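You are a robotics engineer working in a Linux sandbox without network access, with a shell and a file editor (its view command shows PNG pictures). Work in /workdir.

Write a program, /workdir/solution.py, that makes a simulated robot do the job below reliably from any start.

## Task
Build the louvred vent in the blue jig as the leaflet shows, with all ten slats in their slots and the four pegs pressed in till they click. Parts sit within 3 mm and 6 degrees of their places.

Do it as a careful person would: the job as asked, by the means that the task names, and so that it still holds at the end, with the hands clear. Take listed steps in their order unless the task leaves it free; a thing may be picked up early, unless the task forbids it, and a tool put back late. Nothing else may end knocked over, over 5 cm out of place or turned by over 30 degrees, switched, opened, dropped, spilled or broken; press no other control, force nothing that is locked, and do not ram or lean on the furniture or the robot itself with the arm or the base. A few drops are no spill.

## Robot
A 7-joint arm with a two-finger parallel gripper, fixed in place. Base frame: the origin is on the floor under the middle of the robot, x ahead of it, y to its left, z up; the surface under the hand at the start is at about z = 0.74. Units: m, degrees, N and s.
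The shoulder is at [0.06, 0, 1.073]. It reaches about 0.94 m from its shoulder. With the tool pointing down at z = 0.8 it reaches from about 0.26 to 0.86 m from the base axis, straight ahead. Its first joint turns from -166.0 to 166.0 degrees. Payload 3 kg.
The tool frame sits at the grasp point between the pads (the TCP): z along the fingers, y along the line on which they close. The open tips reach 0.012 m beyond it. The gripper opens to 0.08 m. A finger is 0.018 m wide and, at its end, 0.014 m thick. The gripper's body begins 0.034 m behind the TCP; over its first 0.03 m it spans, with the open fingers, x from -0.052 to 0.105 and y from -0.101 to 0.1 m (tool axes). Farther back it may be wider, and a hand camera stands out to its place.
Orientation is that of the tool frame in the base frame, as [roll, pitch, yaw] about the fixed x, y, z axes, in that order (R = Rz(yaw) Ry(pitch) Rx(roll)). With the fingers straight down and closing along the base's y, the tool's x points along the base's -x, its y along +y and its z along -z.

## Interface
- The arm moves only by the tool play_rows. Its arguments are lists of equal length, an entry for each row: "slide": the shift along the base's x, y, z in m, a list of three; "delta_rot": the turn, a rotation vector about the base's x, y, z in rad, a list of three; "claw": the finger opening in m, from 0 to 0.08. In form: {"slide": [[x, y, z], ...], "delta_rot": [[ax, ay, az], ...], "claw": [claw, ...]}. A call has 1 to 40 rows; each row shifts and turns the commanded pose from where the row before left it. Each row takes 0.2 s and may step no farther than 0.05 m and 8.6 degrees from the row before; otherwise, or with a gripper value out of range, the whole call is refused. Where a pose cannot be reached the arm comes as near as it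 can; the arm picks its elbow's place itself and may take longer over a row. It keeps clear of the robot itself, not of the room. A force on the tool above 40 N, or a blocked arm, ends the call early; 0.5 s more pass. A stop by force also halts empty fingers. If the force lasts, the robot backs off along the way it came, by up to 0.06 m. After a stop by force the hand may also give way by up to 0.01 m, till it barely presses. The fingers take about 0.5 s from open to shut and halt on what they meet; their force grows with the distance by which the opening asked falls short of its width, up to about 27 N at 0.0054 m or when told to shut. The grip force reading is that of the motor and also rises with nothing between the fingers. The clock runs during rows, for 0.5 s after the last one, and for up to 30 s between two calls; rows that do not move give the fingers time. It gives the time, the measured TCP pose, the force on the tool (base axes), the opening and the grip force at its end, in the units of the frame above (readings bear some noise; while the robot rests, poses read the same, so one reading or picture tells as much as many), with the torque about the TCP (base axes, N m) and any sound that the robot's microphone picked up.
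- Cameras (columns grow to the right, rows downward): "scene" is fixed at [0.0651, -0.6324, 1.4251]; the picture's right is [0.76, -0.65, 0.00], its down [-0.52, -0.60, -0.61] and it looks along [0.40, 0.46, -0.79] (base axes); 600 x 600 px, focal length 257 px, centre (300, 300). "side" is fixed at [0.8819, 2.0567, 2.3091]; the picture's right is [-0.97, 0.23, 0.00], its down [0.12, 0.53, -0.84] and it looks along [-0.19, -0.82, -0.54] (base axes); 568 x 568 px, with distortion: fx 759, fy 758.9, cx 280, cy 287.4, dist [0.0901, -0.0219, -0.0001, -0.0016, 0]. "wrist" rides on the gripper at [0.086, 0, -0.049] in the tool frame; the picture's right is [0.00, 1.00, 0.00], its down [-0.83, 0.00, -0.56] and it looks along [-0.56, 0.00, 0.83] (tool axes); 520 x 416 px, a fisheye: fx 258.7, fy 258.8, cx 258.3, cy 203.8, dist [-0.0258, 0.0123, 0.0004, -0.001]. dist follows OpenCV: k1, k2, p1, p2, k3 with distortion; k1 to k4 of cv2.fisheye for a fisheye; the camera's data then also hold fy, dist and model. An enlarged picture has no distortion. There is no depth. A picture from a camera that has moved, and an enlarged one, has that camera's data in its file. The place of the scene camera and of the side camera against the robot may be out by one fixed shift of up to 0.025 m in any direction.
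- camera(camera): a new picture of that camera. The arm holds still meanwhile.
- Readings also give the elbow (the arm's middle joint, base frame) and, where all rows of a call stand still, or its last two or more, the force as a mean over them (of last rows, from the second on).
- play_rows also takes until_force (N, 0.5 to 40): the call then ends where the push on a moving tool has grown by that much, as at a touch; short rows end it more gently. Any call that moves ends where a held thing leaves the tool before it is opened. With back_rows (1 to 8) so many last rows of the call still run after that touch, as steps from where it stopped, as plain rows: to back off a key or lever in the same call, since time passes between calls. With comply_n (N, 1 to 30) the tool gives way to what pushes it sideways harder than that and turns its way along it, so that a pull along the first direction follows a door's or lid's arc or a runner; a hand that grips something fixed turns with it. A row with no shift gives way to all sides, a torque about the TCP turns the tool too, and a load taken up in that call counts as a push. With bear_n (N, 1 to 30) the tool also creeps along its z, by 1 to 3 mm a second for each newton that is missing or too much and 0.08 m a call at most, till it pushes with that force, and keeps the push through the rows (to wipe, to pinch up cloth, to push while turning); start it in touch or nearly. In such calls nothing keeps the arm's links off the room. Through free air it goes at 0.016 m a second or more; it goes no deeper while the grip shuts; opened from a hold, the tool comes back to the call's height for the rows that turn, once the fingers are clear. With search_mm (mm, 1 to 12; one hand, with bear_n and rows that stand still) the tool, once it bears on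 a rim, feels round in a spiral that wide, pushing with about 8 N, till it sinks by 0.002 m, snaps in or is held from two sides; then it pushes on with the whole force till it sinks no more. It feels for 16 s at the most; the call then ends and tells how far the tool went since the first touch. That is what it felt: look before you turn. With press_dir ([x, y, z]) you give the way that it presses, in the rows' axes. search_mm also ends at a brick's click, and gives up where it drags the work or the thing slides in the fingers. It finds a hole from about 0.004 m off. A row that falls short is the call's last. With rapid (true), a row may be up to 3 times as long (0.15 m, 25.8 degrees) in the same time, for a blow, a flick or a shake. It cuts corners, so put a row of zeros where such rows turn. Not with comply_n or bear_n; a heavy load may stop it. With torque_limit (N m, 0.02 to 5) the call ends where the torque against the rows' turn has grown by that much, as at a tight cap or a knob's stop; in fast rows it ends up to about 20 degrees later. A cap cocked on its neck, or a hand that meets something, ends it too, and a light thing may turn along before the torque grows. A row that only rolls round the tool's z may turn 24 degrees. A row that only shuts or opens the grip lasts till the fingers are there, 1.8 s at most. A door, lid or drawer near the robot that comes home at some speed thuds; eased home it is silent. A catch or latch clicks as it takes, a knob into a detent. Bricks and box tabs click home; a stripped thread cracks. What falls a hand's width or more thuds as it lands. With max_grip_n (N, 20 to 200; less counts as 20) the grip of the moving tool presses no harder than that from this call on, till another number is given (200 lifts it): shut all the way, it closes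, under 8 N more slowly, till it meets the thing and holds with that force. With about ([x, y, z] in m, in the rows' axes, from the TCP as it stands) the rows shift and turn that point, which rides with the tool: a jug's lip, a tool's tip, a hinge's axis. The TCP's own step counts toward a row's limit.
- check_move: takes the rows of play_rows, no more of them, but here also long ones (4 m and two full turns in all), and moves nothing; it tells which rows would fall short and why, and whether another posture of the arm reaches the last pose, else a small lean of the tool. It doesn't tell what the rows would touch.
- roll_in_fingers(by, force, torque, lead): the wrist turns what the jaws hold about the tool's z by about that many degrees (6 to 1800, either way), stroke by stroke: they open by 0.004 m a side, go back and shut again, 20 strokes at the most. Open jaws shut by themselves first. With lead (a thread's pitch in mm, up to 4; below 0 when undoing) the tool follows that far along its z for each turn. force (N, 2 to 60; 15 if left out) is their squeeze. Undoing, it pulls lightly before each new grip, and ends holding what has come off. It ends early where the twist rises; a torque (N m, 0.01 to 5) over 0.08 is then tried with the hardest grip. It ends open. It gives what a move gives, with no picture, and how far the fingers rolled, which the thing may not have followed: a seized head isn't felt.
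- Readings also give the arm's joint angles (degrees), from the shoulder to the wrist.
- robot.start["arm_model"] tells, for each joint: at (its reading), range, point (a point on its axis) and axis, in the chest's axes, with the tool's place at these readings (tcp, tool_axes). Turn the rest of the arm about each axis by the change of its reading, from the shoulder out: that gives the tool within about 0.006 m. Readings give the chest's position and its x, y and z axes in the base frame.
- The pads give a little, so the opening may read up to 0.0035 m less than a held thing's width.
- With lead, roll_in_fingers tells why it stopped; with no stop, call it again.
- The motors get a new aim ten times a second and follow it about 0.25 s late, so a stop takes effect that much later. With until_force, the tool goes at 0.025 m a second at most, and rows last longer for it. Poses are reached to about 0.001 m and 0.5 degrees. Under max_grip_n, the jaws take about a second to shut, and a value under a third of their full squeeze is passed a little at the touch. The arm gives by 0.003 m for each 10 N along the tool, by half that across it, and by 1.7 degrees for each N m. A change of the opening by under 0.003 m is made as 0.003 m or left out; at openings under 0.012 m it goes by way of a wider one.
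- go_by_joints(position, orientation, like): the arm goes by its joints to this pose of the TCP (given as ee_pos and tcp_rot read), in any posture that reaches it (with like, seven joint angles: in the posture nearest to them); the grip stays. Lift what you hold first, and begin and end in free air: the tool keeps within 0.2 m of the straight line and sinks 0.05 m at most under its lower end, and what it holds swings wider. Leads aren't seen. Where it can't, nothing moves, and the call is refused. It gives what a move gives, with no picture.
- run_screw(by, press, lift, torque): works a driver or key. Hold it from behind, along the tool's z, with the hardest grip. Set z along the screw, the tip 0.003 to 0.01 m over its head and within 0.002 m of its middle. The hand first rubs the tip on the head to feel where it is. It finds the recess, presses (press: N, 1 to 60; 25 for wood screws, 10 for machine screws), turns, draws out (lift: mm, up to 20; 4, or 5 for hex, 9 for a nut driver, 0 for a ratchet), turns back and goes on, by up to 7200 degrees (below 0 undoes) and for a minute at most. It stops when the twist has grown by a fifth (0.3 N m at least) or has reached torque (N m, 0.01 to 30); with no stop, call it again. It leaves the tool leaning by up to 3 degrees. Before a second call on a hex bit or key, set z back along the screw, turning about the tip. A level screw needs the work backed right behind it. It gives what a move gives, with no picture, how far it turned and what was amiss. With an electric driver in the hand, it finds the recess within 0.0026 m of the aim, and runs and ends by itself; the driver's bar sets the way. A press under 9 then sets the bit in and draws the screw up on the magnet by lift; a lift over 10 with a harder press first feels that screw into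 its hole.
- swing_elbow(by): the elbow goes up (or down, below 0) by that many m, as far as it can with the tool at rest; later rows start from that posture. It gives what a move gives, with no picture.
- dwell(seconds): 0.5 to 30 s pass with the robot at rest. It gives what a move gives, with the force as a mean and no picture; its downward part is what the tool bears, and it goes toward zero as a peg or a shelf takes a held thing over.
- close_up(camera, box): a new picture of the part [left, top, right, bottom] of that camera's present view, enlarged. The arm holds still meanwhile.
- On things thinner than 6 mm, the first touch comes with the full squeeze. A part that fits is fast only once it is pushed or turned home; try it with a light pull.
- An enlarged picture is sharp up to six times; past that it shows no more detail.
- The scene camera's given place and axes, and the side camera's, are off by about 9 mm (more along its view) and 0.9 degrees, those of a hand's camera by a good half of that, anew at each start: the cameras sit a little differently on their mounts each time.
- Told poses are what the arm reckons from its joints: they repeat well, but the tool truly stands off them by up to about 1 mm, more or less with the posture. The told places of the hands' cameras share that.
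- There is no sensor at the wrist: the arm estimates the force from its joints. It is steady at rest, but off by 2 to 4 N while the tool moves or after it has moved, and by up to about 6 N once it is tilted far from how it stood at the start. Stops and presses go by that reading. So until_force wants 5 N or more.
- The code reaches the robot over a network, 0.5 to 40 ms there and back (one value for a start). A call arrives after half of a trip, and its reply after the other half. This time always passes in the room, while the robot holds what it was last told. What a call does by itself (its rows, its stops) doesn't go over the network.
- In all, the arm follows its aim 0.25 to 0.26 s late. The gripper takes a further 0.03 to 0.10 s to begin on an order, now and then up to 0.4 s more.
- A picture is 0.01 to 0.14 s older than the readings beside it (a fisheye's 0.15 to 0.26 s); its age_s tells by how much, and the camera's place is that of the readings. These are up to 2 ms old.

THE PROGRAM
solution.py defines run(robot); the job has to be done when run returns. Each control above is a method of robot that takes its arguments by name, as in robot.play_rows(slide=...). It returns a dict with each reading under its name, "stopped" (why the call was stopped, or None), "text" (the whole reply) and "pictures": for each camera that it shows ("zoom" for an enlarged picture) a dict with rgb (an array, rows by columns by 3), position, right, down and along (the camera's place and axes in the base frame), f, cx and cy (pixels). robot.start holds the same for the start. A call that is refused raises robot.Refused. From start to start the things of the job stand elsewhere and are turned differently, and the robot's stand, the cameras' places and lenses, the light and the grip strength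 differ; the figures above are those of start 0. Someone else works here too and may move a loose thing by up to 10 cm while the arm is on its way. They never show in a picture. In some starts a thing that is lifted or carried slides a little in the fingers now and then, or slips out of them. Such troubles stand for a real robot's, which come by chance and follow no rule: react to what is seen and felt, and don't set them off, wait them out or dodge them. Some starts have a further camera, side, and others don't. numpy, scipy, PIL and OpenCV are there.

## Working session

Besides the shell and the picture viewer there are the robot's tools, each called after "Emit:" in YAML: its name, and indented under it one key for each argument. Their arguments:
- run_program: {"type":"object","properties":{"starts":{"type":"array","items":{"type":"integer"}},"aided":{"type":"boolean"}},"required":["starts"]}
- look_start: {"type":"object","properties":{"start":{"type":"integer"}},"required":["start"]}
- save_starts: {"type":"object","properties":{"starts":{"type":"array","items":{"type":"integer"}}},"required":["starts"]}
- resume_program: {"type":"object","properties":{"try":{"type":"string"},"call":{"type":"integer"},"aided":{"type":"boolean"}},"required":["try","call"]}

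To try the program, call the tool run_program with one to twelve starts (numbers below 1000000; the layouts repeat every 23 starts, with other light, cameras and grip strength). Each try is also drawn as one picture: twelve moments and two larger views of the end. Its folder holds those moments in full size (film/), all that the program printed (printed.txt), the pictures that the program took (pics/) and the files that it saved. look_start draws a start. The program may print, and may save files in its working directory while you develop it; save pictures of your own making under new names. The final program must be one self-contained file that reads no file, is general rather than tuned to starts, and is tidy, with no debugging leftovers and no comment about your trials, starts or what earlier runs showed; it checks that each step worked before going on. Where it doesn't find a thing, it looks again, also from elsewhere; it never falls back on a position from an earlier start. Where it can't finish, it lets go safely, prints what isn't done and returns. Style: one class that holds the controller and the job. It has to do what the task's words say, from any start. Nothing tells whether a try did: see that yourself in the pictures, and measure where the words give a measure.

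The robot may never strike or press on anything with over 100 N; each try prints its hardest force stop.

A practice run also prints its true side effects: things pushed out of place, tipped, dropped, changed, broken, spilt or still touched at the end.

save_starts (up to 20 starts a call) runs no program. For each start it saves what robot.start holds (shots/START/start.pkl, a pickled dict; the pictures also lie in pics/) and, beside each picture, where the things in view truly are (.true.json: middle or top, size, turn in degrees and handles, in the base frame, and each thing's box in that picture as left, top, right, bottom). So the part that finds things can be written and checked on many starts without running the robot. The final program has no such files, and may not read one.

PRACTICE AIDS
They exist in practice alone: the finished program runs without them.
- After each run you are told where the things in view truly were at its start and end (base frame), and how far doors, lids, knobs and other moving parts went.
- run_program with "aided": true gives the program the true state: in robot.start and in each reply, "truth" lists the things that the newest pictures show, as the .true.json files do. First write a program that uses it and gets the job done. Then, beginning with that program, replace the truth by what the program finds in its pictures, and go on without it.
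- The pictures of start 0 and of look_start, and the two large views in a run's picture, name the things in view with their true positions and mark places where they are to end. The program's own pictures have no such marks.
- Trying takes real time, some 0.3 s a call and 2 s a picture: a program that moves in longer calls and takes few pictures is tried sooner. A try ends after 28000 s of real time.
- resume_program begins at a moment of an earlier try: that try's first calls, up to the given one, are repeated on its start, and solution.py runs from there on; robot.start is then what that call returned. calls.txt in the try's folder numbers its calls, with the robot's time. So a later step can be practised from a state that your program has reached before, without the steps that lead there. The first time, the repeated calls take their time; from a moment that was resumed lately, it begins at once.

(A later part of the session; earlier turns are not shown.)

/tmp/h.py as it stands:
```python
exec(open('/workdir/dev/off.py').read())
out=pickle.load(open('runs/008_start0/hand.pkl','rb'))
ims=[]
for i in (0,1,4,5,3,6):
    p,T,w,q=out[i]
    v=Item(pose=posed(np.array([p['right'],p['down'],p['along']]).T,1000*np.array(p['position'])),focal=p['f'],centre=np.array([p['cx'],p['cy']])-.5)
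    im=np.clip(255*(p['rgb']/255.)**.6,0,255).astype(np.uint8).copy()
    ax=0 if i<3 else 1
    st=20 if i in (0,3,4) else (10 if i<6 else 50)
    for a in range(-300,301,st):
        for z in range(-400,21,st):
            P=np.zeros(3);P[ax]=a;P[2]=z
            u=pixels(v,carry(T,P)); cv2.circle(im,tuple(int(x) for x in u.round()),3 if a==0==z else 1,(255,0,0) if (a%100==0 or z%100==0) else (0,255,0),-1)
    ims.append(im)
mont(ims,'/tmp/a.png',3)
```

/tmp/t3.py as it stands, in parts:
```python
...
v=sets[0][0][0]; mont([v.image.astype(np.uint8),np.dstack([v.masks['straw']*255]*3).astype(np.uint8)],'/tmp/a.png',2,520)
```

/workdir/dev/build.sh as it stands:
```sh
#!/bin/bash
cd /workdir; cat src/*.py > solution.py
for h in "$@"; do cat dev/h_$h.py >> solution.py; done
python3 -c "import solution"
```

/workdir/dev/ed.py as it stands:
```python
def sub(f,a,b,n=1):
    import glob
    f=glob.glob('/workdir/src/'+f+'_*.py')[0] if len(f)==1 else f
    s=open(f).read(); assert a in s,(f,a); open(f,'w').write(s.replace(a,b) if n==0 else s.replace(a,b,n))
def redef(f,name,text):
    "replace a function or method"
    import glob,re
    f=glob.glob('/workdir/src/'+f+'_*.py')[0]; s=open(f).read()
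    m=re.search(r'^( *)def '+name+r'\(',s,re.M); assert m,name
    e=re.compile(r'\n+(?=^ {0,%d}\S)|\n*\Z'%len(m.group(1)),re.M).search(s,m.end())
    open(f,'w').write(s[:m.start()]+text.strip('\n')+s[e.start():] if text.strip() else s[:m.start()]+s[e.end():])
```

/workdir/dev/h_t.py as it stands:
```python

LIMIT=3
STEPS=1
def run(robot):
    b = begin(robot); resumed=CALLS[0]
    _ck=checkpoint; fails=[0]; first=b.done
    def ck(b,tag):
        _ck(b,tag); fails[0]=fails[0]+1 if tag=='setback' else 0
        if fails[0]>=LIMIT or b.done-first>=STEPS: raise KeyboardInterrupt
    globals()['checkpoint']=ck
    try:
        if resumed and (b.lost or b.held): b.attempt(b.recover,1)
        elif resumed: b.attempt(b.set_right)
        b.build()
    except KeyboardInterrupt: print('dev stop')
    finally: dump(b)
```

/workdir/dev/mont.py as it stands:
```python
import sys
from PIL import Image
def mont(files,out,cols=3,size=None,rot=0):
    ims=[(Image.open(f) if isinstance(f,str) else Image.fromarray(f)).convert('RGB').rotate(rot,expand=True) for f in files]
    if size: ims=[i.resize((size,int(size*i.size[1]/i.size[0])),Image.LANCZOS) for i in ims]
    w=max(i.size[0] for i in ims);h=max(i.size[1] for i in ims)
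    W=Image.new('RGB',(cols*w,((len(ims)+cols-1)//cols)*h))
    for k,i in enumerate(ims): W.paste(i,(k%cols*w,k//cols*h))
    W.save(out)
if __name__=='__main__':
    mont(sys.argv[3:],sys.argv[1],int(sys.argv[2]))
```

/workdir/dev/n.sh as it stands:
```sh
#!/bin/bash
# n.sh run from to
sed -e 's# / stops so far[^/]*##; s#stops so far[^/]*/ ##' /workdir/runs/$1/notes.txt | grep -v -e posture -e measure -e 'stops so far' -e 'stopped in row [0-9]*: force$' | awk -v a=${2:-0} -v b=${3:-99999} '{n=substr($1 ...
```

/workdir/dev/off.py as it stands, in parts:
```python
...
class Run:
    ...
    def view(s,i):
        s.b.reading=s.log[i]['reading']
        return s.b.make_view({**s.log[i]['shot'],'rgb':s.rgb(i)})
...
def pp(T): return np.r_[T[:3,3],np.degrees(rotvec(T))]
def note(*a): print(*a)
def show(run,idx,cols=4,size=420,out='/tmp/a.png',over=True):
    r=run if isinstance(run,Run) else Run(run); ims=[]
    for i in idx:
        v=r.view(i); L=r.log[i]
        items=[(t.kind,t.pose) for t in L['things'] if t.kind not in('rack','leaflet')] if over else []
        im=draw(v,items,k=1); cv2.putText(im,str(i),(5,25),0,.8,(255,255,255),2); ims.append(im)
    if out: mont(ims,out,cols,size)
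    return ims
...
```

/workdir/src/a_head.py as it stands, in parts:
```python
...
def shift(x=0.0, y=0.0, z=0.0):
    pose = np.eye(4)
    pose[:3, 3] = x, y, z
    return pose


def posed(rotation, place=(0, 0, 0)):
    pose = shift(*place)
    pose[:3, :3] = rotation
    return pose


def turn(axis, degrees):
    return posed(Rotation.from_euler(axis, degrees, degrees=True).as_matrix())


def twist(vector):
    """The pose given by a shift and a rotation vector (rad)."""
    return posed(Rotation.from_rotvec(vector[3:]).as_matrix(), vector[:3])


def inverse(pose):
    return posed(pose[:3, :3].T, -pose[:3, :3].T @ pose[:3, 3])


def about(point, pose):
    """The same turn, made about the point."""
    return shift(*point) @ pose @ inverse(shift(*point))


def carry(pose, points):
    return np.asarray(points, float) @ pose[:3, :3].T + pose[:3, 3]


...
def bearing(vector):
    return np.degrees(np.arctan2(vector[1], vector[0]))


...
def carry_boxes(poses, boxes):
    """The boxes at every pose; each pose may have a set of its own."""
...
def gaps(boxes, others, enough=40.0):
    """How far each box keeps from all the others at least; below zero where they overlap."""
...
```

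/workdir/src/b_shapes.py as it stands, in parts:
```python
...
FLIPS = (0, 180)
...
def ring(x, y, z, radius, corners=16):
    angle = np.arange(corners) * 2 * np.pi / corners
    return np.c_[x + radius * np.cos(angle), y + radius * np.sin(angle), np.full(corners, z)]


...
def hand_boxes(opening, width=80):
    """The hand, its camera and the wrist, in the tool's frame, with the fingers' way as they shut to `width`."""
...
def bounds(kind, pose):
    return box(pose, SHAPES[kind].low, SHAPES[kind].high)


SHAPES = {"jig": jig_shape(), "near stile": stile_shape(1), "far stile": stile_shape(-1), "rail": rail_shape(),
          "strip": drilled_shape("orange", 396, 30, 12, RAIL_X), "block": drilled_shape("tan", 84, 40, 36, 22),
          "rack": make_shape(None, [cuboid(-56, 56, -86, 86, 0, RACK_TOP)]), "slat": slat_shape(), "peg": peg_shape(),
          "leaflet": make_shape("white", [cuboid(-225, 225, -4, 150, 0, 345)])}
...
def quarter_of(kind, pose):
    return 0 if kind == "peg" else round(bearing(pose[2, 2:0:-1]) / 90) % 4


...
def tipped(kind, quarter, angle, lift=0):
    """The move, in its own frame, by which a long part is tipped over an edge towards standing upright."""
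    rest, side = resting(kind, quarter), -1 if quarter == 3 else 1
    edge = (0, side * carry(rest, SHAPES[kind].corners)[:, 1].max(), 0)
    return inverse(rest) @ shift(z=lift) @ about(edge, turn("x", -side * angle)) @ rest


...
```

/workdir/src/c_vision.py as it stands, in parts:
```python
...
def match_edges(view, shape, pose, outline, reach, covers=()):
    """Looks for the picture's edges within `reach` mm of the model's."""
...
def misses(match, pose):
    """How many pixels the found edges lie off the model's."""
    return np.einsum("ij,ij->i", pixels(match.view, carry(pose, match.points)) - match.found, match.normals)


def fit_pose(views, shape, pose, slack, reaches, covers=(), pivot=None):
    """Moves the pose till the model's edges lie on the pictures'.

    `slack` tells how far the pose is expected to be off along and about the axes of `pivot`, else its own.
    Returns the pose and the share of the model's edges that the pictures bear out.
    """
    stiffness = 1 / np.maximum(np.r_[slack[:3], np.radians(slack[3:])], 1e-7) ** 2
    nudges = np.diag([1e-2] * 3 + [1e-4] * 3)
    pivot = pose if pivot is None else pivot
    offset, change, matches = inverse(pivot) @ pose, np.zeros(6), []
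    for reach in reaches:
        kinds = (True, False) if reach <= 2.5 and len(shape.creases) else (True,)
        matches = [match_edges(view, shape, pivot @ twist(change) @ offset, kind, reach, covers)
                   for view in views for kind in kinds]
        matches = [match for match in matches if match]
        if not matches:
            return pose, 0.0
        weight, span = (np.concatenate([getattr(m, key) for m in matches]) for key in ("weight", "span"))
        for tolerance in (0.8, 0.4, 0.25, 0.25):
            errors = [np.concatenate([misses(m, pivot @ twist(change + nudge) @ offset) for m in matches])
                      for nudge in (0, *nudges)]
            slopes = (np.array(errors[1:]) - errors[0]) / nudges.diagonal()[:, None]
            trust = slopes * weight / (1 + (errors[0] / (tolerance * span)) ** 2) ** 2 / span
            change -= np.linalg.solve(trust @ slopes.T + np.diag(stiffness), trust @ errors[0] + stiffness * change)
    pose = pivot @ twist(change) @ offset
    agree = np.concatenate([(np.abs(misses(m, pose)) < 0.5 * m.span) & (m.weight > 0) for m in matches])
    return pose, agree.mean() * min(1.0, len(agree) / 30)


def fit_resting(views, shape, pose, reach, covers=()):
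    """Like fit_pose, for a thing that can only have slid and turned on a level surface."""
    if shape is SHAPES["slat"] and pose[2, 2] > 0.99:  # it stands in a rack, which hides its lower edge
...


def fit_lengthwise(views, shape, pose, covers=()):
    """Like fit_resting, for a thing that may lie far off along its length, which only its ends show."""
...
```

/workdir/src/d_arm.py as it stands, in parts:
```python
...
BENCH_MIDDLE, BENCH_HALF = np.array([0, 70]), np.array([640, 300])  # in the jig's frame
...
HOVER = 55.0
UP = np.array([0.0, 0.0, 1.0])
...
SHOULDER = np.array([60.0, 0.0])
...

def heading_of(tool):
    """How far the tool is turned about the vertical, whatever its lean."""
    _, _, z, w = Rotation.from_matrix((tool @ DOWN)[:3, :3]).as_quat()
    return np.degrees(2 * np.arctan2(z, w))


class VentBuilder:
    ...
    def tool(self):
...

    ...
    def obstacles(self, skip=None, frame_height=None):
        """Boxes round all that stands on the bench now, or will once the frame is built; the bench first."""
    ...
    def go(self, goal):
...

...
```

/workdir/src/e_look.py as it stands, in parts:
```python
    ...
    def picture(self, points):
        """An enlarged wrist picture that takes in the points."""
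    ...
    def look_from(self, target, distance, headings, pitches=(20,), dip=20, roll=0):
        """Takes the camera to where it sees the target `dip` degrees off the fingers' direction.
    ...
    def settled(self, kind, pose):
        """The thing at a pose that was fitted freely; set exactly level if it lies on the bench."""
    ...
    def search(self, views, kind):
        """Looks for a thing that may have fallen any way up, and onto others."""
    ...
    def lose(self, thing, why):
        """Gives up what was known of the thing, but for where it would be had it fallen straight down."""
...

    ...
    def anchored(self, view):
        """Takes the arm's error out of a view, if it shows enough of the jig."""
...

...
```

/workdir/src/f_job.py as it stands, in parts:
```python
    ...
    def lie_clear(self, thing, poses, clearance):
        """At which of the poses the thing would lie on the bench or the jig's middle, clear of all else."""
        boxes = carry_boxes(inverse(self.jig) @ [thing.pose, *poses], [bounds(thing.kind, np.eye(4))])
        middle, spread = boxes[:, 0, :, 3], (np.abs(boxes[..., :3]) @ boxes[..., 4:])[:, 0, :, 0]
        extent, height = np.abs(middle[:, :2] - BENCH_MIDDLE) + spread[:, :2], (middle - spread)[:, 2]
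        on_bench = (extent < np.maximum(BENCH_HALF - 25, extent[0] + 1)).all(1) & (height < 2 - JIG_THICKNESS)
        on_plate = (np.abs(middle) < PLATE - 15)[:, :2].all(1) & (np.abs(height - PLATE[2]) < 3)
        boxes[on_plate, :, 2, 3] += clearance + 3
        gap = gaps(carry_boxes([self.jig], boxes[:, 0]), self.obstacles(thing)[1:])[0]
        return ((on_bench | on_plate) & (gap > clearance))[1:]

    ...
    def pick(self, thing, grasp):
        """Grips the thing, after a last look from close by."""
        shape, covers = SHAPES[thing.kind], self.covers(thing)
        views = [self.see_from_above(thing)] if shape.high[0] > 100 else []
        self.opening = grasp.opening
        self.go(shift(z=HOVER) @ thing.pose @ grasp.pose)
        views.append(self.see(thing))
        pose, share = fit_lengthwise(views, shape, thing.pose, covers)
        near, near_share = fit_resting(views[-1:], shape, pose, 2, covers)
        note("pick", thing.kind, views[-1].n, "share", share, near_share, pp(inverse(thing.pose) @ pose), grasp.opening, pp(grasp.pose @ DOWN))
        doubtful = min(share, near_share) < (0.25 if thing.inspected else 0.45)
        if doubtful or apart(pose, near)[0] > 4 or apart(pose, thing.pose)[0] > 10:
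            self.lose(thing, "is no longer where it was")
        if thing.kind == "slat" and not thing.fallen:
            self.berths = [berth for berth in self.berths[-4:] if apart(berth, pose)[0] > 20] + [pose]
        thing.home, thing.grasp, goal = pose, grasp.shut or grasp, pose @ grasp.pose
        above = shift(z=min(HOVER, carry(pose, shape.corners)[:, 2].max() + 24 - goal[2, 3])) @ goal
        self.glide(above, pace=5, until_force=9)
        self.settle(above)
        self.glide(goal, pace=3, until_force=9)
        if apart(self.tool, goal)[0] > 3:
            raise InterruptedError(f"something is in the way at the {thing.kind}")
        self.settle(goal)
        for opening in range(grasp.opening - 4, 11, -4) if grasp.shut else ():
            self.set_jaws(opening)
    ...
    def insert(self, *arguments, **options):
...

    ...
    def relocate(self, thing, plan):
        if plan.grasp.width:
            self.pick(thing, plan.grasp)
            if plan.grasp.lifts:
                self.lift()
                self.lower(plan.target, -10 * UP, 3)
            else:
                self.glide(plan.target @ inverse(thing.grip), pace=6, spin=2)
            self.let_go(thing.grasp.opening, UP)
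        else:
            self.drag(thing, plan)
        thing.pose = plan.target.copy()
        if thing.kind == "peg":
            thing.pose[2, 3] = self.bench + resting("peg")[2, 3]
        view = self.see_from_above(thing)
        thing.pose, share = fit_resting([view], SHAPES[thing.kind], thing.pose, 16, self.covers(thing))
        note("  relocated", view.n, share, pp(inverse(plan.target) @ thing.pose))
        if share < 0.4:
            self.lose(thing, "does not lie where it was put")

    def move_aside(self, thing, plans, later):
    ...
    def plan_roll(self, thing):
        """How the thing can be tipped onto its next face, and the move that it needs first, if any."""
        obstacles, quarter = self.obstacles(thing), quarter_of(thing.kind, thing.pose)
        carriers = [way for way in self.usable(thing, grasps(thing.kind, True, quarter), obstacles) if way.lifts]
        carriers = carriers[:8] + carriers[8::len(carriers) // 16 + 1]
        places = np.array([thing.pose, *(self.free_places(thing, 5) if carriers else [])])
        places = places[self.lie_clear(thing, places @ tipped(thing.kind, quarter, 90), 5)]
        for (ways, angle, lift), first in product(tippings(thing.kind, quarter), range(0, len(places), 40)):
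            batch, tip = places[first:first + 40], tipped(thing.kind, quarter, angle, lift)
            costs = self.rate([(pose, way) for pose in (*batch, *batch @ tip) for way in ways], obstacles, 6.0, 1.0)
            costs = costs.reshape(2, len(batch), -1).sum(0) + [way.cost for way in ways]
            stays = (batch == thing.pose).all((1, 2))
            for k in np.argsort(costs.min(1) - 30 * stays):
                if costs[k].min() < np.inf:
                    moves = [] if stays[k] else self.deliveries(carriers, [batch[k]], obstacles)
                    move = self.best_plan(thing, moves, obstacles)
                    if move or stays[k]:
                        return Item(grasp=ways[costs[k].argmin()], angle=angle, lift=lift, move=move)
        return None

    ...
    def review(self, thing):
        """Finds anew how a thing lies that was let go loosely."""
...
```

```bash
cd /workdir; bash dev/n.sh 034_start19 | grep -v drift; bash dev/n.sh 035_start18 | grep -v drift; cat > /tmp/v.py <<'E'
exec(open('/workdir/dev/off.py').read())
r=Run('035_start18')
n=[i for i,l in enumerate(r.log) if any(t.kind=='near stile' for t in l['things'])][0]
for i in range(n-3,n): r.log[i]['things']=r.log[n]['things']
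show(r,range(n-3,n),cols=3,size=500)
E
python3 /tmp/v.py
```

```text
[0] resumed ('030_start19', 161)
[192] inspect far stile 10 (0.39 0.43 0.4 0.64 0.67 0.42 0.43 0.85 0.69) 0.85 (84.72 138.97 19.5 -87.85 -23.22 23.75) 3
[192] roll over far stile 3 80 1 189.7 (80 36 5 0 -0 0)
[196] pick far stile 14 share 0.97 0.96 (-0.16 0 -0.31 0 0 -0) 56 (0 -5 20 90 0 0)
[203]   grip 39.9 (-0.39 -0.21 0.52 -0.06 -0.23 -0.13) [-1.5, 0.2, -0.3]
[208]   in hand 16 (0 -0 0) 0.85 0.85
[208]   true far stile (-0.68 -0.61 0.12) 90 (32)
[213]   down (0, 0) 0.28 (0.29 0.29) [-1.6, -0.3, 2.5] [-0.05, -0.15, 0.08]
[218]   relocated 17 0.98 (0.12 0 0.09 0 0.14 -0)
[222] pick far stile 19 share 0.93 0.96 (-0.3 -0 -0.16 0 0.02 -0) 27 (189.7 -13 38 31.3 -31.3 85.99)
[228]   grip 17.1 (-0.24 -0.27 0.55 -0.07 0.04 0.23) [-2.6, 2.0, 1.2]
[240] inspect far stile 21 (0.82 0.83 0.72 0.49 0.47 0.82 0.74 0.41 0.38) 0.83 (79.97 -1.76 5.35 0.45 -0.05 2.1) 0
[245] stile near stile [('near stile', array([0.72, 0.24])), ('far stile', array([0.24, 0.42]))]
[249] stile far stile [('near stile', array([0.26, 0.44])), ('far stile', array([0.71, 0.24]))]
[253] pick far stile 29 share 0.99 1.0 (-0.18 0.15 0.01 0 0 0.04) 46 (0 0 38 0 0 0)
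[261]   grip 29.6 (0.19 0.46 0.08 0.08 -0.15 -0.09) [-1.1, -1.2, 0.3]
[266]   in hand 31 (0 -0 0) 0.91 0.91
[266]   true far stile (0.15 -0.63 0.78) 0 (41)
[269]   down (0 0) 0.41 (0.41 0.41) [-1.9, 1.2, 3.4] [-0.42, 0.03, 0.08]
[274]   placed 32 0.99 (0.55 0.35 0.31 -0.01 -0.01 0.04) (0.55 0.48 0.34)
[275] CHECKPOINT far stile 275 t 566.6
[0] resumed ('030_start18', 280)
[305] still there? strip 0.34 1.12
[305] still there? slat 0.52 1.22
[311] inspect near stile 10 (0.29 0.48 0.4 0.63 0.5 0.49 0.55 0.63 0.45) 0.54 (-120.25 -88.5 7.72 -4.65 0.97 158.1) 0
[318] inspect near stile 13 (0.36 0.42 0.43 0.48 0.44 0.49 0.46 0.46 0.47) 0.49 (-89.35 -92.66 66.03 31.08 169.47 -13.74) 2
[325] inspect near stile 16 (0.56 0.6 0.53 0.47 0.43 0.59 0.63 0.4 0.56) 0.55 (-89.43 -116.62 12.93 -88.75 17.56 -16.64) 3
[332] inspect strip 19 (0.94 0.94 0.41) 0.94 (64.86 -185.15 -8.14 -0.34 -0.1 175.62) 0
[332] roll over near stile 3 80 1 -189.7 (-20 -36 5 0 0 180)
[337] pick near stile 23 share 0.54 0.58 (26.54 -0.02 -0.03 0 0.07 0) 56 (0 -13 20 -24.24 -114.04 114.04)
[337] SETBACK the near stile is no longer where it was
[338] CHECKPOINT setback 338 t 766.5
[361] still there? slat 0.5 1.05
[368] inspect near stile 34 (0.35 0.36 0.43 0.66 0.56 0.47 0.39 0.58 0.45) 0.66 (-84.5 -98.83 39.3 -33.97 -174.79 9.09) 2
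[368] roll over near stile 2 61.87 5 -50.0 (20 -0 5 0 0 180)
[373] pick near stile 38 share 0.68 0.69 (-21.28 -0.74 0.1 0 -0.02 -0.21) 46 (0 0 10 -180 -0 -0)
[373] SETBACK the near stile is no longer where it was
[374] CHECKPOINT setback 374 t 875.0
[403] inspect near stile 49 (0.33 0.37 0.4 0.67 0.52 0.46 0.41 0.61 0.43) 0.67 (-84.47 -98.61 38.7 -33.85 -174.19 9.14) 2
[403] roll over near stile 2 61.87 5 -50.0 (20 -0 5 0 0 180)
[408] pick near stile 53 share 0.63 0.59 (-12.46 -0.78 0.15 0 -0.02 -0.16) 46 (0 0 10 -180 -0 -0)
[408] SETBACK the near stile is no longer where it was
[409] CHECKPOINT setback 409 t 981.0
```

View /tmp/a.png

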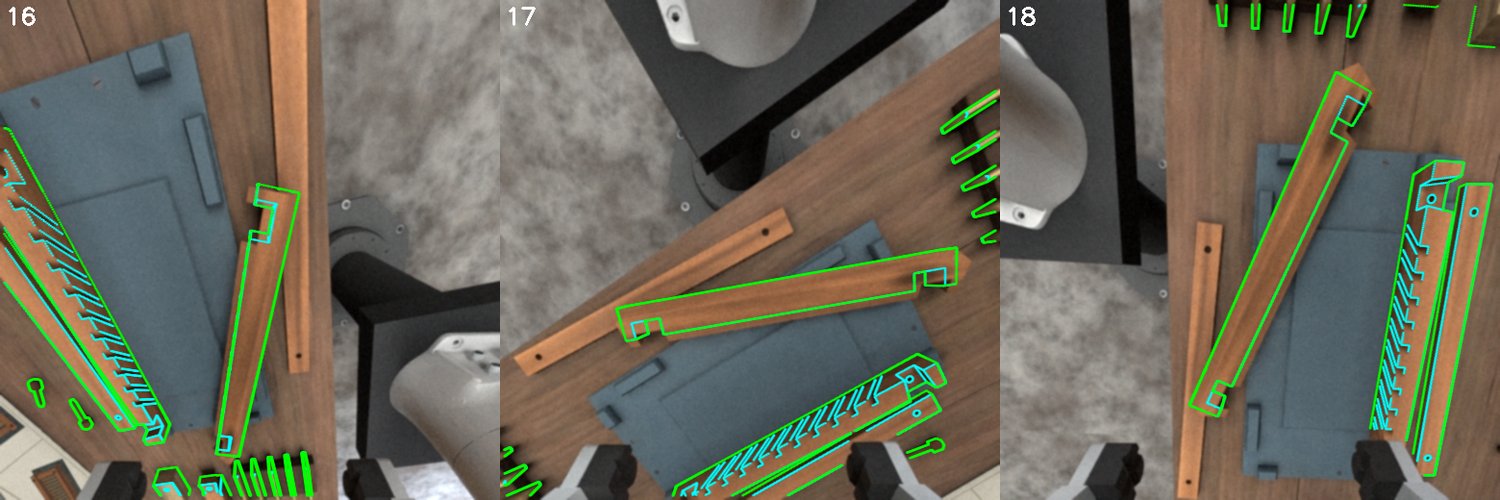

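```bash
cd /workdir && cat > /tmp/e.py <<'E'
import sys; sys.path.insert(0,'/workdir/dev')
from ed import *
redef('b','rolled','''
def rolled(kind, angle, flip=0):
    """A roll about the part's length and a turn end for end, both through its middle."""
    middle = (SHAPES[kind].low + SHAPES[kind].high) / 2
    return about(middle, turn("x", angle) @ turn("y", flip))
''')
redef('e','inspect','''
    def fit_freely(self, views, kind, guess):
        """The pose of a thing that may lie any way up near the guess, and the share of edges borne out."""
        def best():
            sunk = -gaps(np.array([bounds(kind, pose) for pose, _ in fits]), self.obstacles()[:2]).clip(max=0)
            return fits[np.argmax([share for _, share in fits] - 0.02 * sunk)]

        shape, covers = SHAPES[kind], self.covers()
        rolls = range(0, {"peg": 1, "block": 1, "strip": 180, "slat": 180}.get(kind, 360), 30)
        fits = [fit_resting(views, shape, guess, 8, covers)]
        for reaches in ((16, 8, 4, 2, 1), (8, 4, 2, 1)):
            middle = bounds(kind, guess)[:, 3]
            for roll, flip in product(rolls, FLIPS if kind == "peg" or "stile" in kind else [0]):
                pose = guess @ rolled(kind, roll, flip)
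                for slack, steps in (((15, 15, 15, 0, 8, 8), reaches), ((8, 8, 8, 15, 8, 8), reaches[1:])):
                    fits.append(fit_pose(views, shape, pose, slack, steps, covers, posed(pose[:3, :3], middle)))
                    pose = fits[-1][0]
            fits.append(fit_lengthwise(views, shape, best()[0], covers))
            guess = best()[0]
        return best()

    def inspect(self, kind, guess):
        """Looks from three sides at what may be a thing of the kind, whichever way up; None if it is none."""
        shape, middle, views = SHAPES[kind], bounds(kind, guess)[:, 3], []
        reach = np.linalg.norm(shape.high - shape.low) / 2 + 35
        for heading in (110, 0, -110):
            headings = bearing(middle[:2] - SHOULDER) + heading * np.array([1, 0.5, 0])
            self.look_from(middle, 120 + reach, headings, (0, 20, 40, -20), 25)
            views.append(self.anchored(self.picture(middle + ring(0, 0, 0, reach))))
        pose, share = self.fit_freely(views, kind, guess)
        note("inspect", kind, views[0].n, share, pp(inverse(self.jig) @ pose), quarter_of(kind, pose), "from", pp(inverse(self.jig) @ guess))
        twins = [bounds(kind, thing.pose) for thing in self.things
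                 if thing.kind == kind and abs(thing.pose[:3, 0] @ pose[:3, 0]) > 0.97]
        known = gaps(bounds(kind, pose)[None], twins) < -0.7 * min(shape.high - shape.low)
        return self.settled(kind, pose) if share > 0.55 and not known else None
''')
E
python3 /tmp/e.py; cat > dev/insp.py <<'E'
exec(open('/workdir/dev/off.py').read())
import re
rng=np.random.default_rng(0)
for run in sys.argv[1:]:
    r=Run(run); b=r.b
    for l in open(r.dir+'/notes.txt'):
        m=re.search(r'inspect ([a-z ]+) (\d+) ',l)
        if not m: continue
        kind,n=m.group(1),int(m.group(2)); v=np.array(re.findall(r'\(([^)]*)\)',l)[-1].split(),float)
        g=b.jig@twist(np.r_[v[:3],np.radians(v[3:])]); b.things=r.log[n]['things']
        if 'from' not in l: g=shift(*rng.normal(0,4,3))@g
        V=[b.anchored(r.view(i)) for i in range(n,n+3)]; t0=time.time()
        p,s=b.fit_freely(V,kind,g); print(run,kind,n,round(s,2),bounds(kind,p)[:,3].round(),'roll',round(bearing(p[2,2:0:-1])),'was',round(bearing(g[2,2:0:-1])),round(time.time()-t0))
E
python3 dev/insp.py 035_start18 034_start19 030_start5 030_start8 028_start16
```

```text
035_start18 near stile 10 0.94 [ 353. -127.  773.] roll -123 was 0 15
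035_start18 near stile 13 0.92 [ 352. -127.  773.] roll -124 was -172 15
035_start18 near stile 16 0.93 [ 352. -127.  773.] roll -123 was -90 15
035_start18 strip 19 0.94 [ 260. -275.  747.] roll 0 was 0 4
035_start18 near stile 34 0.93 [ 352. -127.  773.] roll -123 was -174 15
035_start18 near stile 49 0.93 [ 353. -127.  773.] roll -123 was -174 15
034_start19 far stile 10 0.85 [ 602. -235.  768.] roll -90 was -90 16
034_start19 far stile 21 0.83 [ 444. -240.  774.] roll 0 was 0 16
030_start5 far stile 53 0.95 [ 565. -325.  774.] roll -63 was -113 17
030_start8 far stile 49 0.8 [ 576. -160.  770.] roll 2 was 2 20
030_start8 near stile 80 0.2 [ 386. -151.  797.] roll 4 was 87 14
030_start8 near stile 83 0.85 [500.   1. 801.] roll 5 was 5 17
030_start8 rail 109 0.75 [ 542. -564.  759.] roll -91 was -91 6
030_start8 peg 112 0.9 [ 541. -448.  747.] roll -15 was 0 1
028_start16 rail 6 0.92 [492. 246. 760.] roll 0 was 0 6
028_start16 rail 15 0.87 [507. 285. 759.] roll -90 was -90 6
028_start16 rail 20 0.94 [545. 274. 761.] roll 0 was 0 6
```

```bash
cd /workdir && cat > /tmp/e.py <<'E'
import sys; sys.path.insert(0,'/workdir/dev')
from ed import *
sub('f','''        if share < 0.4:
            self.lose(thing, "does not lie where it was put")
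''','''        if share < 0.75:
            self.review(thing)
''')
sub('/workdir/dev/h_t.py','b.done-first>=STEPS','(b.done-first>=STEPS and first<14)')
E
python3 /tmp/e.py; bash dev/build.sh log t; rm -f notes.txt
```

```text
(no output)
```

Emit:
resume_program:
  try: "030_start18"
  call: 280
  aided: true

```text
start 18: the program ran to its end; ended at 1313 s after 345 calls; force stops 0; side effects: none; picture: runs/036_start18/film.png
truly, at the start (base frame, m): near louvre stile middle [0.494, 0.04, 0.76], turned 178.0 degrees; dovetailed rail middle [0.482, 0.227, 0.76], turned 0.0 degrees; cover strip middle [0.267, -0.275, 0.746], turned -93.0 degrees; louvre slat middle [0.287, 0.185, 0.77], turned 90.0 degrees; louvre slat middle [0.32, 0.185, 0.77], turned 90.0 degrees; louvre slat middle [0.353, 0.184, 0.77], turned 0.0 degrees; louvre slat middle [0.386, 0.184, 0.77], turned 90.0 degrees; louvre slat middle [0.419, 0.184, 0.77], turned 90.0 degrees; far louvre stile middle [0.544, -0.474, 0.76], turned -180.0 degrees; dovetailed rail middle [0.483, -0.64, 0.76], turned -1.0 degrees; cover strip middle [0.596, -0.216, 0.746], turned -88.0 degrees; louvre slat middle [0.289, -0.638, 0.77], turned 180.0 degrees; louvre slat middle [0.322, -0.642, 0.77], turned 180.0 degrees; louvre slat middle [0.355, -0.646, 0.77], turned 180.0 degrees; louvre slat middle [0.387, -0.65, 0.77], turned 180.0 degrees; louvre slat middle [0.42, -0.654, 0.77], turned 180.0 degrees
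truly, at the end (base frame, m): near louvre stile middle [0.365, -0.211, 0.769], turned -90.0 degrees; dovetailed rail middle [0.482, 0.227, 0.76], turned 0.0 degrees; cover strip middle [0.192, -0.095, 0.052], turned -101.0 degrees; louvre slat middle [0.287, 0.185, 0.77], turned 90.0 degrees; louvre slat middle [0.32, 0.185, 0.77], turned 90.0 degrees; louvre slat middle [0.353, 0.184, 0.77], turned 0.0 degrees; louvre slat middle [0.386, 0.184, 0.77], turned 90.0 degrees; louvre slat middle [0.419, 0.184, 0.77], turned 90.0 degrees; far louvre stile middle [0.525, -0.21, 0.769], turned -90.0 degrees; dovetailed rail middle [0.483, -0.64, 0.76], turned -1.0 degrees; cover strip middle [0.596, -0.216, 0.746], turned -88.0 degrees; louvre slat middle [0.289, -0.638, 0.77], turned 180.0 degrees; louvre slat middle [0.322, -0.642, 0.77], turned 180.0 degrees; louvre slat middle [0.355, -0.646, 0.77], turned 180.0 degrees; louvre slat middle [0.387, -0.65, 0.77], turned 180.0 degrees; louvre slat middle [0.42, -0.654, 0.77], turned 180.0 degrees
Setback: something is in the way at the near stile.
Setback: the near stile slipped out of the fingers.
dev stop
```

Emit:
resume_program:
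  try: "030_start5"
  call: 153
  aided: true

```text
start 5: the program ran to its end; ended at 522 s after 113 calls; force stops 0; side effects: none; picture: runs/037_start5/film.png
truly, at the start (base frame, m): near louvre stile middle [0.487, 0.129, 0.76], turned -180.0 degrees; dovetailed rail middle [0.545, 0.255, 0.76], turned 0.0 degrees; cover strip middle [0.336, -0.139, 0.746], turned -91.0 degrees; louvre slat middle [0.33, 0.253, 0.77], turned 180.0 degrees; louvre slat middle [0.36, 0.267, 0.77], turned 180.0 degrees; louvre slat middle [0.39, 0.28, 0.77], turned 180.0 degrees; louvre slat middle [0.42, 0.293, 0.77], turned 180.0 degrees; louvre slat middle [0.451, 0.306, 0.77], turned 180.0 degrees; far louvre stile middle [0.52, -0.432, 0.76], turned 0.0 degrees; dovetailed rail middle [0.534, -0.582, 0.76], turned -3.0 degrees; cover strip middle [0.677, -0.111, 0.746], turned -85.0 degrees; louvre slat middle [0.33, -0.541, 0.77], turned 179.0 degrees; louvre slat middle [0.363, -0.54, 0.77], turned 179.0 degrees; louvre slat middle [0.396, -0.54, 0.77], turned 179.0 degrees; louvre slat middle [0.429, -0.54, 0.77], turned 179.0 degrees; louvre slat middle [0.462, -0.539, 0.77], turned 179.0 degrees
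truly, at the end (base frame, m): near louvre stile middle [0.487, 0.129, 0.76], turned -180.0 degrees; dovetailed rail middle [0.545, 0.255, 0.76], turned 0.0 degrees; cover strip middle [0.336, -0.139, 0.746], turned -91.0 degrees; louvre slat middle [0.33, 0.253, 0.77], turned 180.0 degrees; louvre slat middle [0.36, 0.267, 0.77], turned 180.0 degrees; louvre slat middle [0.39, 0.28, 0.77], turned 180.0 degrees; louvre slat middle [0.42, 0.293, 0.77], turned 180.0 degrees; louvre slat middle [0.451, 0.306, 0.77], turned 180.0 degrees; far louvre stile middle [0.575, -0.16, 0.769], turned -90.0 degrees; dovetailed rail middle [0.534, -0.582, 0.76], turned -3.0 degrees; cover strip middle [0.677, -0.111, 0.746], turned -85.0 degrees; louvre slat middle [0.33, -0.541, 0.77], turned 179.0 degrees; louvre slat middle [0.363, -0.54, 0.77], turned 179.0 degrees; louvre slat middle [0.396, -0.54, 0.77], turned 179.0 degrees; louvre slat middle [0.429, -0.54, 0.77], turned 179.0 degrees; louvre slat middle [0.462, -0.539, 0.77], turned 179.0 degrees
dev stop
```

Emit:
resume_program:
  try: "030_start8"
  call: 386
  aided: true

```text
start 8: the program ran to its end; ended at 971 s after 104 calls; force stops 0; side effects: none; picture: runs/038_start8/film.png
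truly, at the start (base frame, m): near louvre stile middle [0.521, 0.081, 0.76], turned 180.0 degrees; dovetailed rail middle [0.506, 0.285, 0.76], turned 179.0 degrees; cover strip middle [0.354, -0.155, 0.746], turned -89.0 degrees; louvre slat middle [0.315, 0.235, 0.77], turned 143.0 degrees; louvre slat middle [0.348, 0.237, 0.77], turned 143.0 degrees; louvre slat middle [0.381, 0.239, 0.77], turned 143.0 degrees; louvre slat middle [0.414, 0.241, 0.77], turned 141.0 degrees; louvre slat middle [0.447, 0.243, 0.77], turned 143.0 degrees; far louvre stile middle [0.593, -0.423, 0.76], turned -7.0 degrees; dovetailed rail middle [0.606, -0.666, 0.76], turned -113.0 degrees; cover strip middle [0.655, -0.15, 0.746], turned -87.0 degrees; louvre slat middle [0.305, -0.583, 0.77], turned -159.0 degrees; louvre slat middle [0.338, -0.582, 0.77], turned -159.0 degrees; louvre slat middle [0.371, -0.582, 0.77], turned -159.0 degrees; louvre slat middle [0.404, -0.582, 0.77], turned -159.0 degrees; louvre slat middle [0.437, -0.581, 0.77], turned -159.0 degrees
truly, at the end (base frame, m): near louvre stile middle [0.415, -0.161, 0.769], turned -90.0 degrees; dovetailed rail middle [0.496, 0.008, 0.769], turned -90.0 degrees; cover strip middle [0.354, -0.155, 0.746], turned -89.0 degrees; louvre slat middle [0.315, 0.235, 0.77], turned 143.0 degrees; louvre slat middle [0.348, 0.237, 0.77], turned 143.0 degrees; louvre slat middle [0.381, 0.239, 0.77], turned 143.0 degrees; louvre slat middle [0.414, 0.241, 0.77], turned 141.0 degrees; louvre slat middle [0.447, 0.243, 0.77], turned 143.0 degrees; far louvre stile middle [0.575, -0.16, 0.769], turned -90.0 degrees; dovetailed rail middle [0.496, -0.328, 0.769], turned 90.0 degrees; cover strip middle [0.655, -0.15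, 0.746], turned -87.0 degrees; louvre slat middle [0.305, -0.583, 0.77], turned -176.0 degrees; louvre slat middle [0.338, -0.582, 0.77], turned 1.0 degrees; louvre slat middle [0.371, -0.582, 0.77], turned 1.0 degrees; louvre slat middle [0.404, -0.581, 0.77], turned 174.0 degrees; louvre slat middle [0.437, -0.581, 0.77], turned 147.0 degrees
dev stop
```

Emit:
resume_program:
  try: "030_start4"
  call: 676
  aided: true

```text
start 4: the program ran to its end; ended at 1598 s after 248 calls; force stops 0; side effects: none; picture: runs/039_start4/film.png
truly, at the start (base frame, m): near louvre stile middle [0.47, 0.162, 0.76], turned 180.0 degrees; dovetailed rail middle [0.501, 0.332, 0.76], turned 6.0 degrees; cover strip middle [0.263, -0.091, 0.746], turned -91.0 degrees; louvre slat middle [0.27, 0.281, 0.77], turned 90.0 degrees; louvre slat middle [0.303, 0.279, 0.77], turned 90.0 degrees; louvre slat middle [0.336, 0.276, 0.77], turned 90.0 degrees; louvre slat middle [0.369, 0.274, 0.77], turned 90.0 degrees; louvre slat middle [0.402, 0.271, 0.77], turned 90.0 degrees; far louvre stile middle [0.435, -0.376, 0.76], turned 2.0 degrees; dovetailed rail middle [0.497, -0.605, 0.76], turned 168.0 degrees; cover strip middle [0.631, -0.123, 0.746], turned -93.0 degrees; louvre slat middle [0.287, -0.492, 0.77], turned 180.0 degrees; louvre slat middle [0.32, -0.491, 0.77], turned 180.0 degrees; louvre slat middle [0.353, -0.491, 0.77], turned 180.0 degrees; louvre slat middle [0.386, -0.49, 0.77], turned 180.0 degrees; louvre slat middle [0.419, -0.49, 0.77], turned 180.0 degrees
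truly, at the end (base frame, m): near louvre stile middle [0.365, -0.11, 0.769], turned -90.0 degrees; dovetailed rail middle [0.445, 0.058, 0.769], turned -90.0 degrees; cover strip middle [0.365, -0.11, 0.795], turned -90.0 degrees; louvre slat middle [0.445, -0.235, 0.769], turned 90.0 degrees; louvre slat middle [0.446, -0.067, 0.769], turned 90.0 degrees; louvre slat middle [0.446, -0.039, 0.769], turned 90.0 degrees; louvre slat middle [0.445, -0.011, 0.769], turned 90.0 degrees; louvre slat middle [0.445, 0.017, 0.769], turned 90.0 degrees; far louvre stile middle [0.525, -0.109, 0.769], turned -90.0 degrees; dovetailed rail middle [0.445, -0.277, 0.769], turned 90.0 degrees; cover strip middle [0.525, -0.109, 0.795], turned -90.0 degrees; louvre slat middle [0.445, -0.207, 0.769], turned 90.0 degrees; louvre slat middle [0.445, -0.179, 0.769], turned 90.0 degrees; louvre slat middle [0.446, -0.151, 0.769], turned 90.0 degrees; louvre slat middle [0.444, -0.123, 0.769], turned 90.0 degrees; louvre slat middle [0.446, -0.095, 0.769], turned 90.0 degrees
The vent is built.
```

```bash
cd /workdir; bash dev/n.sh 036_start18 | grep -v -e drift -e 'stile near'| cut -c1-150; grep -e pressed runs/039_start4/notes.txt
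```

```text
[0] resumed ('030_start18', 280)
[305] still there? strip 0.34 1.18
[305] still there? slat 0.51 0.75
[311] inspect near stile 10 0.93 (-90.02 -108.15 34.73 -121.27 23.34 -12.78) 3 from (-87.4 -112.58 30.2 22.13 115.4 115.4)
[317] inspect strip 13 0.93 (65.18 -185.34 -8.81 0 -0 175.7) 0 from (64 -186 -8.8 -0 0 174.5)
[317] roll over near stile 3 80 1 -189.7 (-20 -36 5 0 0 180)
[321] pick near stile 17 share 0.89 0.84 (0.12 0.06 -0.09 0 -0.01 -0.01) 46 (40 -13 20 90 0 0)
[326] SETBACK something is in the way at the near stile
[327] CHECKPOINT setback 327 t 657.8
[349] still there? peg 0.53 1.05
[355] inspect near stile 28 0.94 (-90.97 -111.12 35.23 -122.46 25.03 -13.25) 3 from (-95.4 -112.58 30.2 22.13 115.4 115.4)
[355] roll over near stile 3 80 1 -189.7 (-20 -36 5 0 0 180)
[359] pick near stile 32 share 0.92 0.9 (-0.03 -0.01 0.01 0 -0.01 -0.01) 46 (40 -13 20 90 0 0)
[368]       > heard: thud, thud
[368]   grip 39.0 (-0.72 -0.28 -4.03 -0.43 0.22 0.66) [4.4, -2.2, 11.6]
[370] SETBACK the near stile slipped out of the fingers
[371] CHECKPOINT setback 371 t 758.0
[395] still there? strip 0.21 0.27
[395] still there? slat 0.55 1.55
[402] inspect near stile 44 0.97 (-81.33 -96.23 42.18 -162.7 69.26 3.91) 2 from (-84 -90 3.2 -0 0 133.71)
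[402] roll over near stile 2 61.87 5 -50.0 (0 -140 -8.8 0 0 180)
[406] pick near stile 48 share 1.0 1.0 (-0.04 0.02 0 0 0 0.01) 46 (0 0 2 0 -156 -0)
[412]   grip 29.9 (0.27 0.3 -0.45 0.01 0.03 0.07) [2.5, 1.4, -1.7]
[417]   in hand 50 (0 -0.4 0) 0.66 0.66
[417]   true near stile (0.38 -0.4 0.04) 178 (42)
[422]   down (0, 0) -0.31 (-0.31 -0.31) [1.8, -0.8, 0.8] [0.16, 0.14, 0.23]
[427]   relocated 51 1.0 (-0.68 -0.16 0 0 -0 0.01)
[431] pick near stile 53 share 0.84 0.65 (0.02 -0.02 -0 0 -0 0.03) 40 (-50 4.17 -0.77 0 -176.07 -37.42)
[437]   grip 33.4 (0.24 0.25 -0.43 0.01 0.03 -0.07) [2.3, -0.1, 4.7]
[443]       > out of reach, approached as far as the arm can: row 5 (row 5: joint 6, 7 at its end (1 is at the shoulder); short by 0.023 m and 0.0 deg
[450] inspect near stile 55 0.95 (1.54 -197.56 6.23 1.77 -124.48 -127.68) 1 from (0.63 -195.18 6.2 0.04 127.26 127.26)
[450] roll over near stile 1 80 1 -189.7 (80 -9 5 0 0 180)
[454] pick near stile 59 share 0.78 0.81 (0.14 0 -0.46 -0 0.05 0) 56 (0 13 20 24.24 -114.04 -114.04)
[461]   grip 39.8 (0.49 -0.41 -0.11 0.01 -0.2 0.21) [2.3, -0.8, 2.3]
[466]   in hand 61 (0 -0 0) 0.94 0.94
[466]   true near stile (1.54 -0.02 0.25) 90 (31)
[468]   down (0, 0) -0.08 (-0.11 -0.11) [3.3, -1.3, 3.2] [-0.05, 0.23, 0.32]
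[473]   relocated 62 0.93 (-0.01 -0 0.21 -0 0.19 0)
[477] pick near stile 64 share 0.86 0.79 (0.1 0 0.26 -0 0 0) 27 (-189.7 13 38 -31.3 -31.3 -85.99)
[483]   grip 17.4 (-0.21 0.18 0.19 0.05 -0.09 -0.12) [2.1, 1.3, 1.7]
[495] inspect near stile 66 0.88 (81.22 -46.15 45.46 -2.53 179.92 -0.24) 2 from (79.95 -43.53 5 -0 0 -179.81)
[495] roll over near stile 2 61.87 5 -0.0 (80 -140 -8.8 0 0 180)
[500] pick near stile 70 share 0.89 0.82 (-0.14 0.01 0 -0 -0 -0.05) 46 (0 0 10 -0 180 0)
[509]   grip 30.1 (0.06 0.13 0.54 0.15 -0.09 -0.05) [1.6, -1.3, 0.7]
[514]   in hand 72 (0 -0 0) 0.99 0.99
[514]   true near stile (0.58 -0.2 0.74) 0 (41)
[516]   down (0, 0) 0.57 (0.57 0.57) [3.8, -0.4, 5.1] [0.26, 0.14, -0.09]
[521]   relocated 73 0.89 (-0.29 0.41 0 0 -0 0.25)
[525] pick near stile 75 share 0.71 0.52 (0.02 -0.01 0.01 -0 0 -0.01) 40 (-0 4.17 -0.77 0 -176.07 -37.42)
[534]   grip 32.5 (-1.14 0.2 -2.24 -0.09 0.03 -0.07) [1.3, 0.1, 6.4]
[546] inspect near stile 77 0.86 (80.33 -155.22 6.73 0.42 127.21 -127.21) 3 from (80.04 -194.6 6.19 0.27 127.16 127.16)
[546] roll over near stile 3 80 1 -189.7 None
[550] pick near stile 81 share 0.84 0.89 (0.29 -0 0.56 0 0.04 0) 27 (-189.7 -13 38 44.43 44.43 -81.82)
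[557]   grip 14.7 (-0.57 0.42 0.01 -0.36 0.1 0.36) [2.1, -1.2, 0.8]
[569] inspect near stile 83 0.72 (79.73 -143.12 -8.87 -0.09 -0.01 -178.42) 0 from (80.06 -140.78 -8.87 0.09 0.01 179.85)
[593] still there? slat 0.46 0.84
[593] move aside peg (500.94 118.85 -0.85 43.9 75.53 -48.76) None
[601] pick near stile 99 share 0.96 0.96 (-0.27 0.3 -0 -0 0 0.04) 46 (0 0 30 0 0 180)
[610]   grip 30.1 (0.14 -0.28 -0.5 -0 -0.1 -0.09) [0.8, 1.0, 0.9]
[616]   in hand 101 (0 -0 0) 0.86 0.86
[616]   true near stile (0.2 -0.18 -0.2) 0 (42)
[618]   down (0 0) -0.09 (-0.09 -0.09) [1.4, 2.3, 0.8] [-0.37, 0.11, 0.02]
[624]   placed 102 0.99 (0.56 0.66 0.09 0.01 0.03 -0.08) (0.6 0.93 0.2)
[625] CHECKPOINT near stile 625 t 1313.2
[799]   pressed True (0.11 -0.47 -0.61) 26.9 18
[838]   pressed True (0.41 0.4 -0.41) 21.4 18
[879]   pressed True (-0.02 -0.2 -0.31) 22.8 18
[920]   pressed True (0.18 -0.08 -0.31) 18.8 18
```

```bash
cd /workdir && cat > /tmp/v.py <<'E'
exec(open('/workdir/dev/off.py').read())
r=Run('036_start18'); b=r.b
L=r.log[33]; b.reading=L['reading']; b.things=L['things']; t=[t for t in b.things if t.kind=='near stile'][0]
ob=b.obstacles(t); H=carry_boxes([b.tool],hand_boxes(46))
print(pp(inverse(b.jig)@b.tool),b.joints)
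names=['bench']+['fix']*len(b.fixtures)+[x.kind for x in b.things if x is not t]
for n,o in zip(names,ob):
    g=gaps(H,[o])[0]
    if g.min()<15: print(n,g.round(1))
show(r,[17,32,33,46],cols=4,size=380,over=False)
E
python3 /tmp/v.py
```

```text
[ -43.38 -103.26   38.15  -34.32 -162.43   49.78] [-48.7  18.8  17.9 144.3 -11.8  52.4  94.1]
fix [14.2 15.5 40.  40.  40.  40.  40.  40.   7.5 19.  21.7 40.  40.  40. ]
fix [ 9.2 10.5 40.  40.  40.  40.  40.  40.  12.7 14.  16.7 40.  40.  40. ]
```

View /tmp/a.png

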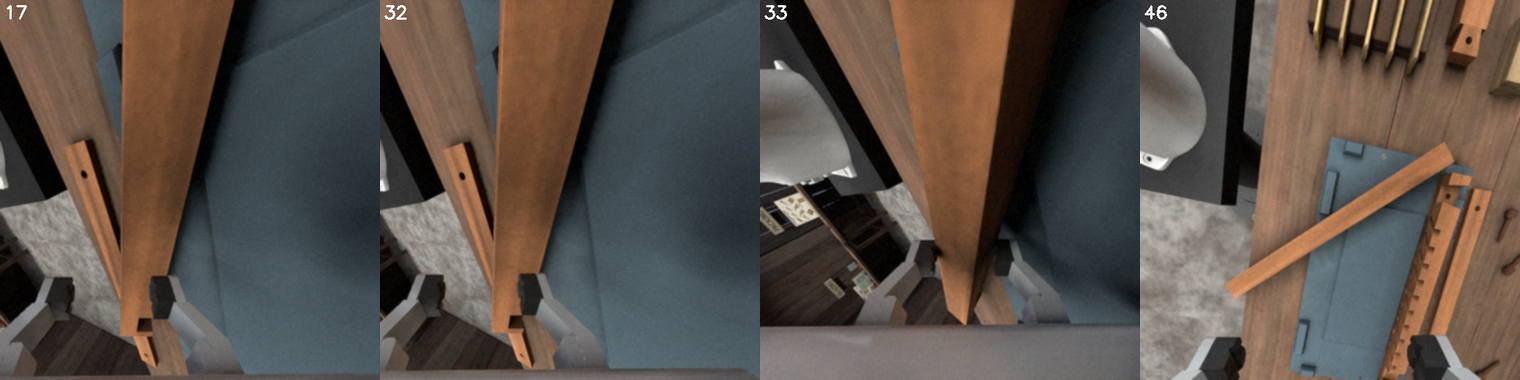

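```bash
cd /workdir && cat > /tmp/e.py <<'E'
import sys; sys.path.insert(0,'/workdir/dev')
from ed import *
sub('c','def fit_pose(','''def borne_out(match, pose):
    return (np.abs(misses(match, pose)) < 0.5 * match.span) & (match.weight > 0)


def evidence(views, shape, pose, covers=()):
    """Counts the edge points that the pictures bear out against those that they don't."""
    matches = [match_edges(view, shape, pose, outline, 1.0, covers) for view in views for outline in (True, False)]
    return sum((borne_out(match, pose) - 0.55).sum() for match in matches if match)


def fit_pose(''')
sub('c','[(np.abs(misses(m, pose)) < 0.5 * m.span) & (m.weight > 0) for m in matches]','[borne_out(match, pose) for match in matches]')
sub('e','''            return fits[np.argmax([share for _, share in fits] - 0.02 * sunk)]
''','''            worths = [share for _, share in fits] - 0.02 * sunk
            return max((fit for fit, worth in zip(fits, worths) if worth > worths.max() - doubt),
                       key=lambda fit: evidence(views, shape, fit[0], covers))
''')
sub('e','''        shape, covers = SHAPES[kind], self.covers()
        rolls''','''        shape, covers = SHAPES[kind], self.covers()
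        doubt = 0.2 if "stile" in kind else 0.03  # a stile's plain faces fit easily, its slots don't
        rolls''')
sub('d','def heading_of(','''def way_out(tool):
    """The steepest way up in the plane of the pads, for each mm of height."""
    way = UP - tool[2, 1] * tool[:3, 1]
    return way / way[2]


def heading_of(''')
sub('f','''        self.opening = grasp.opening
        self.go(shift(z=HOVER) @ thing.pose @ grasp.pose)''','''        self.opening, out = grasp.opening, way_out(thing.pose @ grasp.pose)
        self.go(shift(*HOVER * out) @ thing.pose @ grasp.pose)''')
sub('f','above = shift(z=min(HOVER, carry(pose, shape.corners)[:, 2].max() + 24 - goal[2, 3])) @ goal','above = shift(*out * min(HOVER, carry(pose, shape.corners)[:, 2].max() + 24 - goal[2, 3])) @ goal')
sub('f','''        places = places[self.lie_clear(thing, places @ tipped(thing.kind, quarter, 90), 5)]
''','''        landed = places @ tipped(thing.kind, quarter, 90)
        inward = (inverse(self.jig) @ landed @ [*bounds(thing.kind, np.eye(4))[:, 3], 1])[:, 1] > -165
        places = places[self.lie_clear(thing, landed, 5) & inward]
''')
sub('f','np.maximum(BENCH_HALF - 25, extent[0] + 1)','np.clip(extent[0] + 1, BENCH_HALF - 25, BENCH_HALF - 15)')
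E
python3 /tmp/e.py; python3 dev/insp.py 036_start18 034_start19 037_start5 038_start8
```

```text
036_start18 near stile 10 0.93 [ 352. -127.  773.] roll -123 was 90 15
036_start18 strip 13 0.93 [ 260. -275.  747.] roll 0 was 0 5
036_start18 near stile 28 0.94 [ 349. -126.  773.] roll -124 was 90 15
036_start18 near stile 44 0.98 [ 350. -129.  771.] roll -178 was 0 16
036_start18 near stile 55 0.95 [ 267. -211.  756.] roll 89 was 90 17
036_start18 near stile 66 0.85 [ 399. -292.  774.] roll 0 was 0 17
036_start18 near stile 77 0.88 [ 270. -291.  756.] roll -92 was 90 16
036_start18 near stile 83 0.73 [ 302. -290.  760.] roll 0 was 0 17
034_start19 far stile 10 0.85 [ 602. -235.  768.] roll -90 was -90 16
034_start19 far stile 21 0.83 [ 444. -240.  774.] roll 0 was 0 16
037_start5 far stile 10 0.96 [ 565. -325.  774.] roll -64 was 0 16
037_start5 far stile 21 0.89 [ 478. -237.  774.] roll 0 was 0 15
038_start8 rail 6 0.86 [678. 137. 761.] roll 0 was 0 6
```

```bash
cd /workdir && sed -i "s/^SEED=.*/SEED=2/; s/^CHANCE=.*/CHANCE={'slat':0.15,'strip':0.5,'peg':0.4,'rail':0.5,'near stile':0.5,'far stile':0.5}/" dev/h_c.py; bash dev/build.sh log c; rm -f notes.txt
```

```text
(no output)
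```

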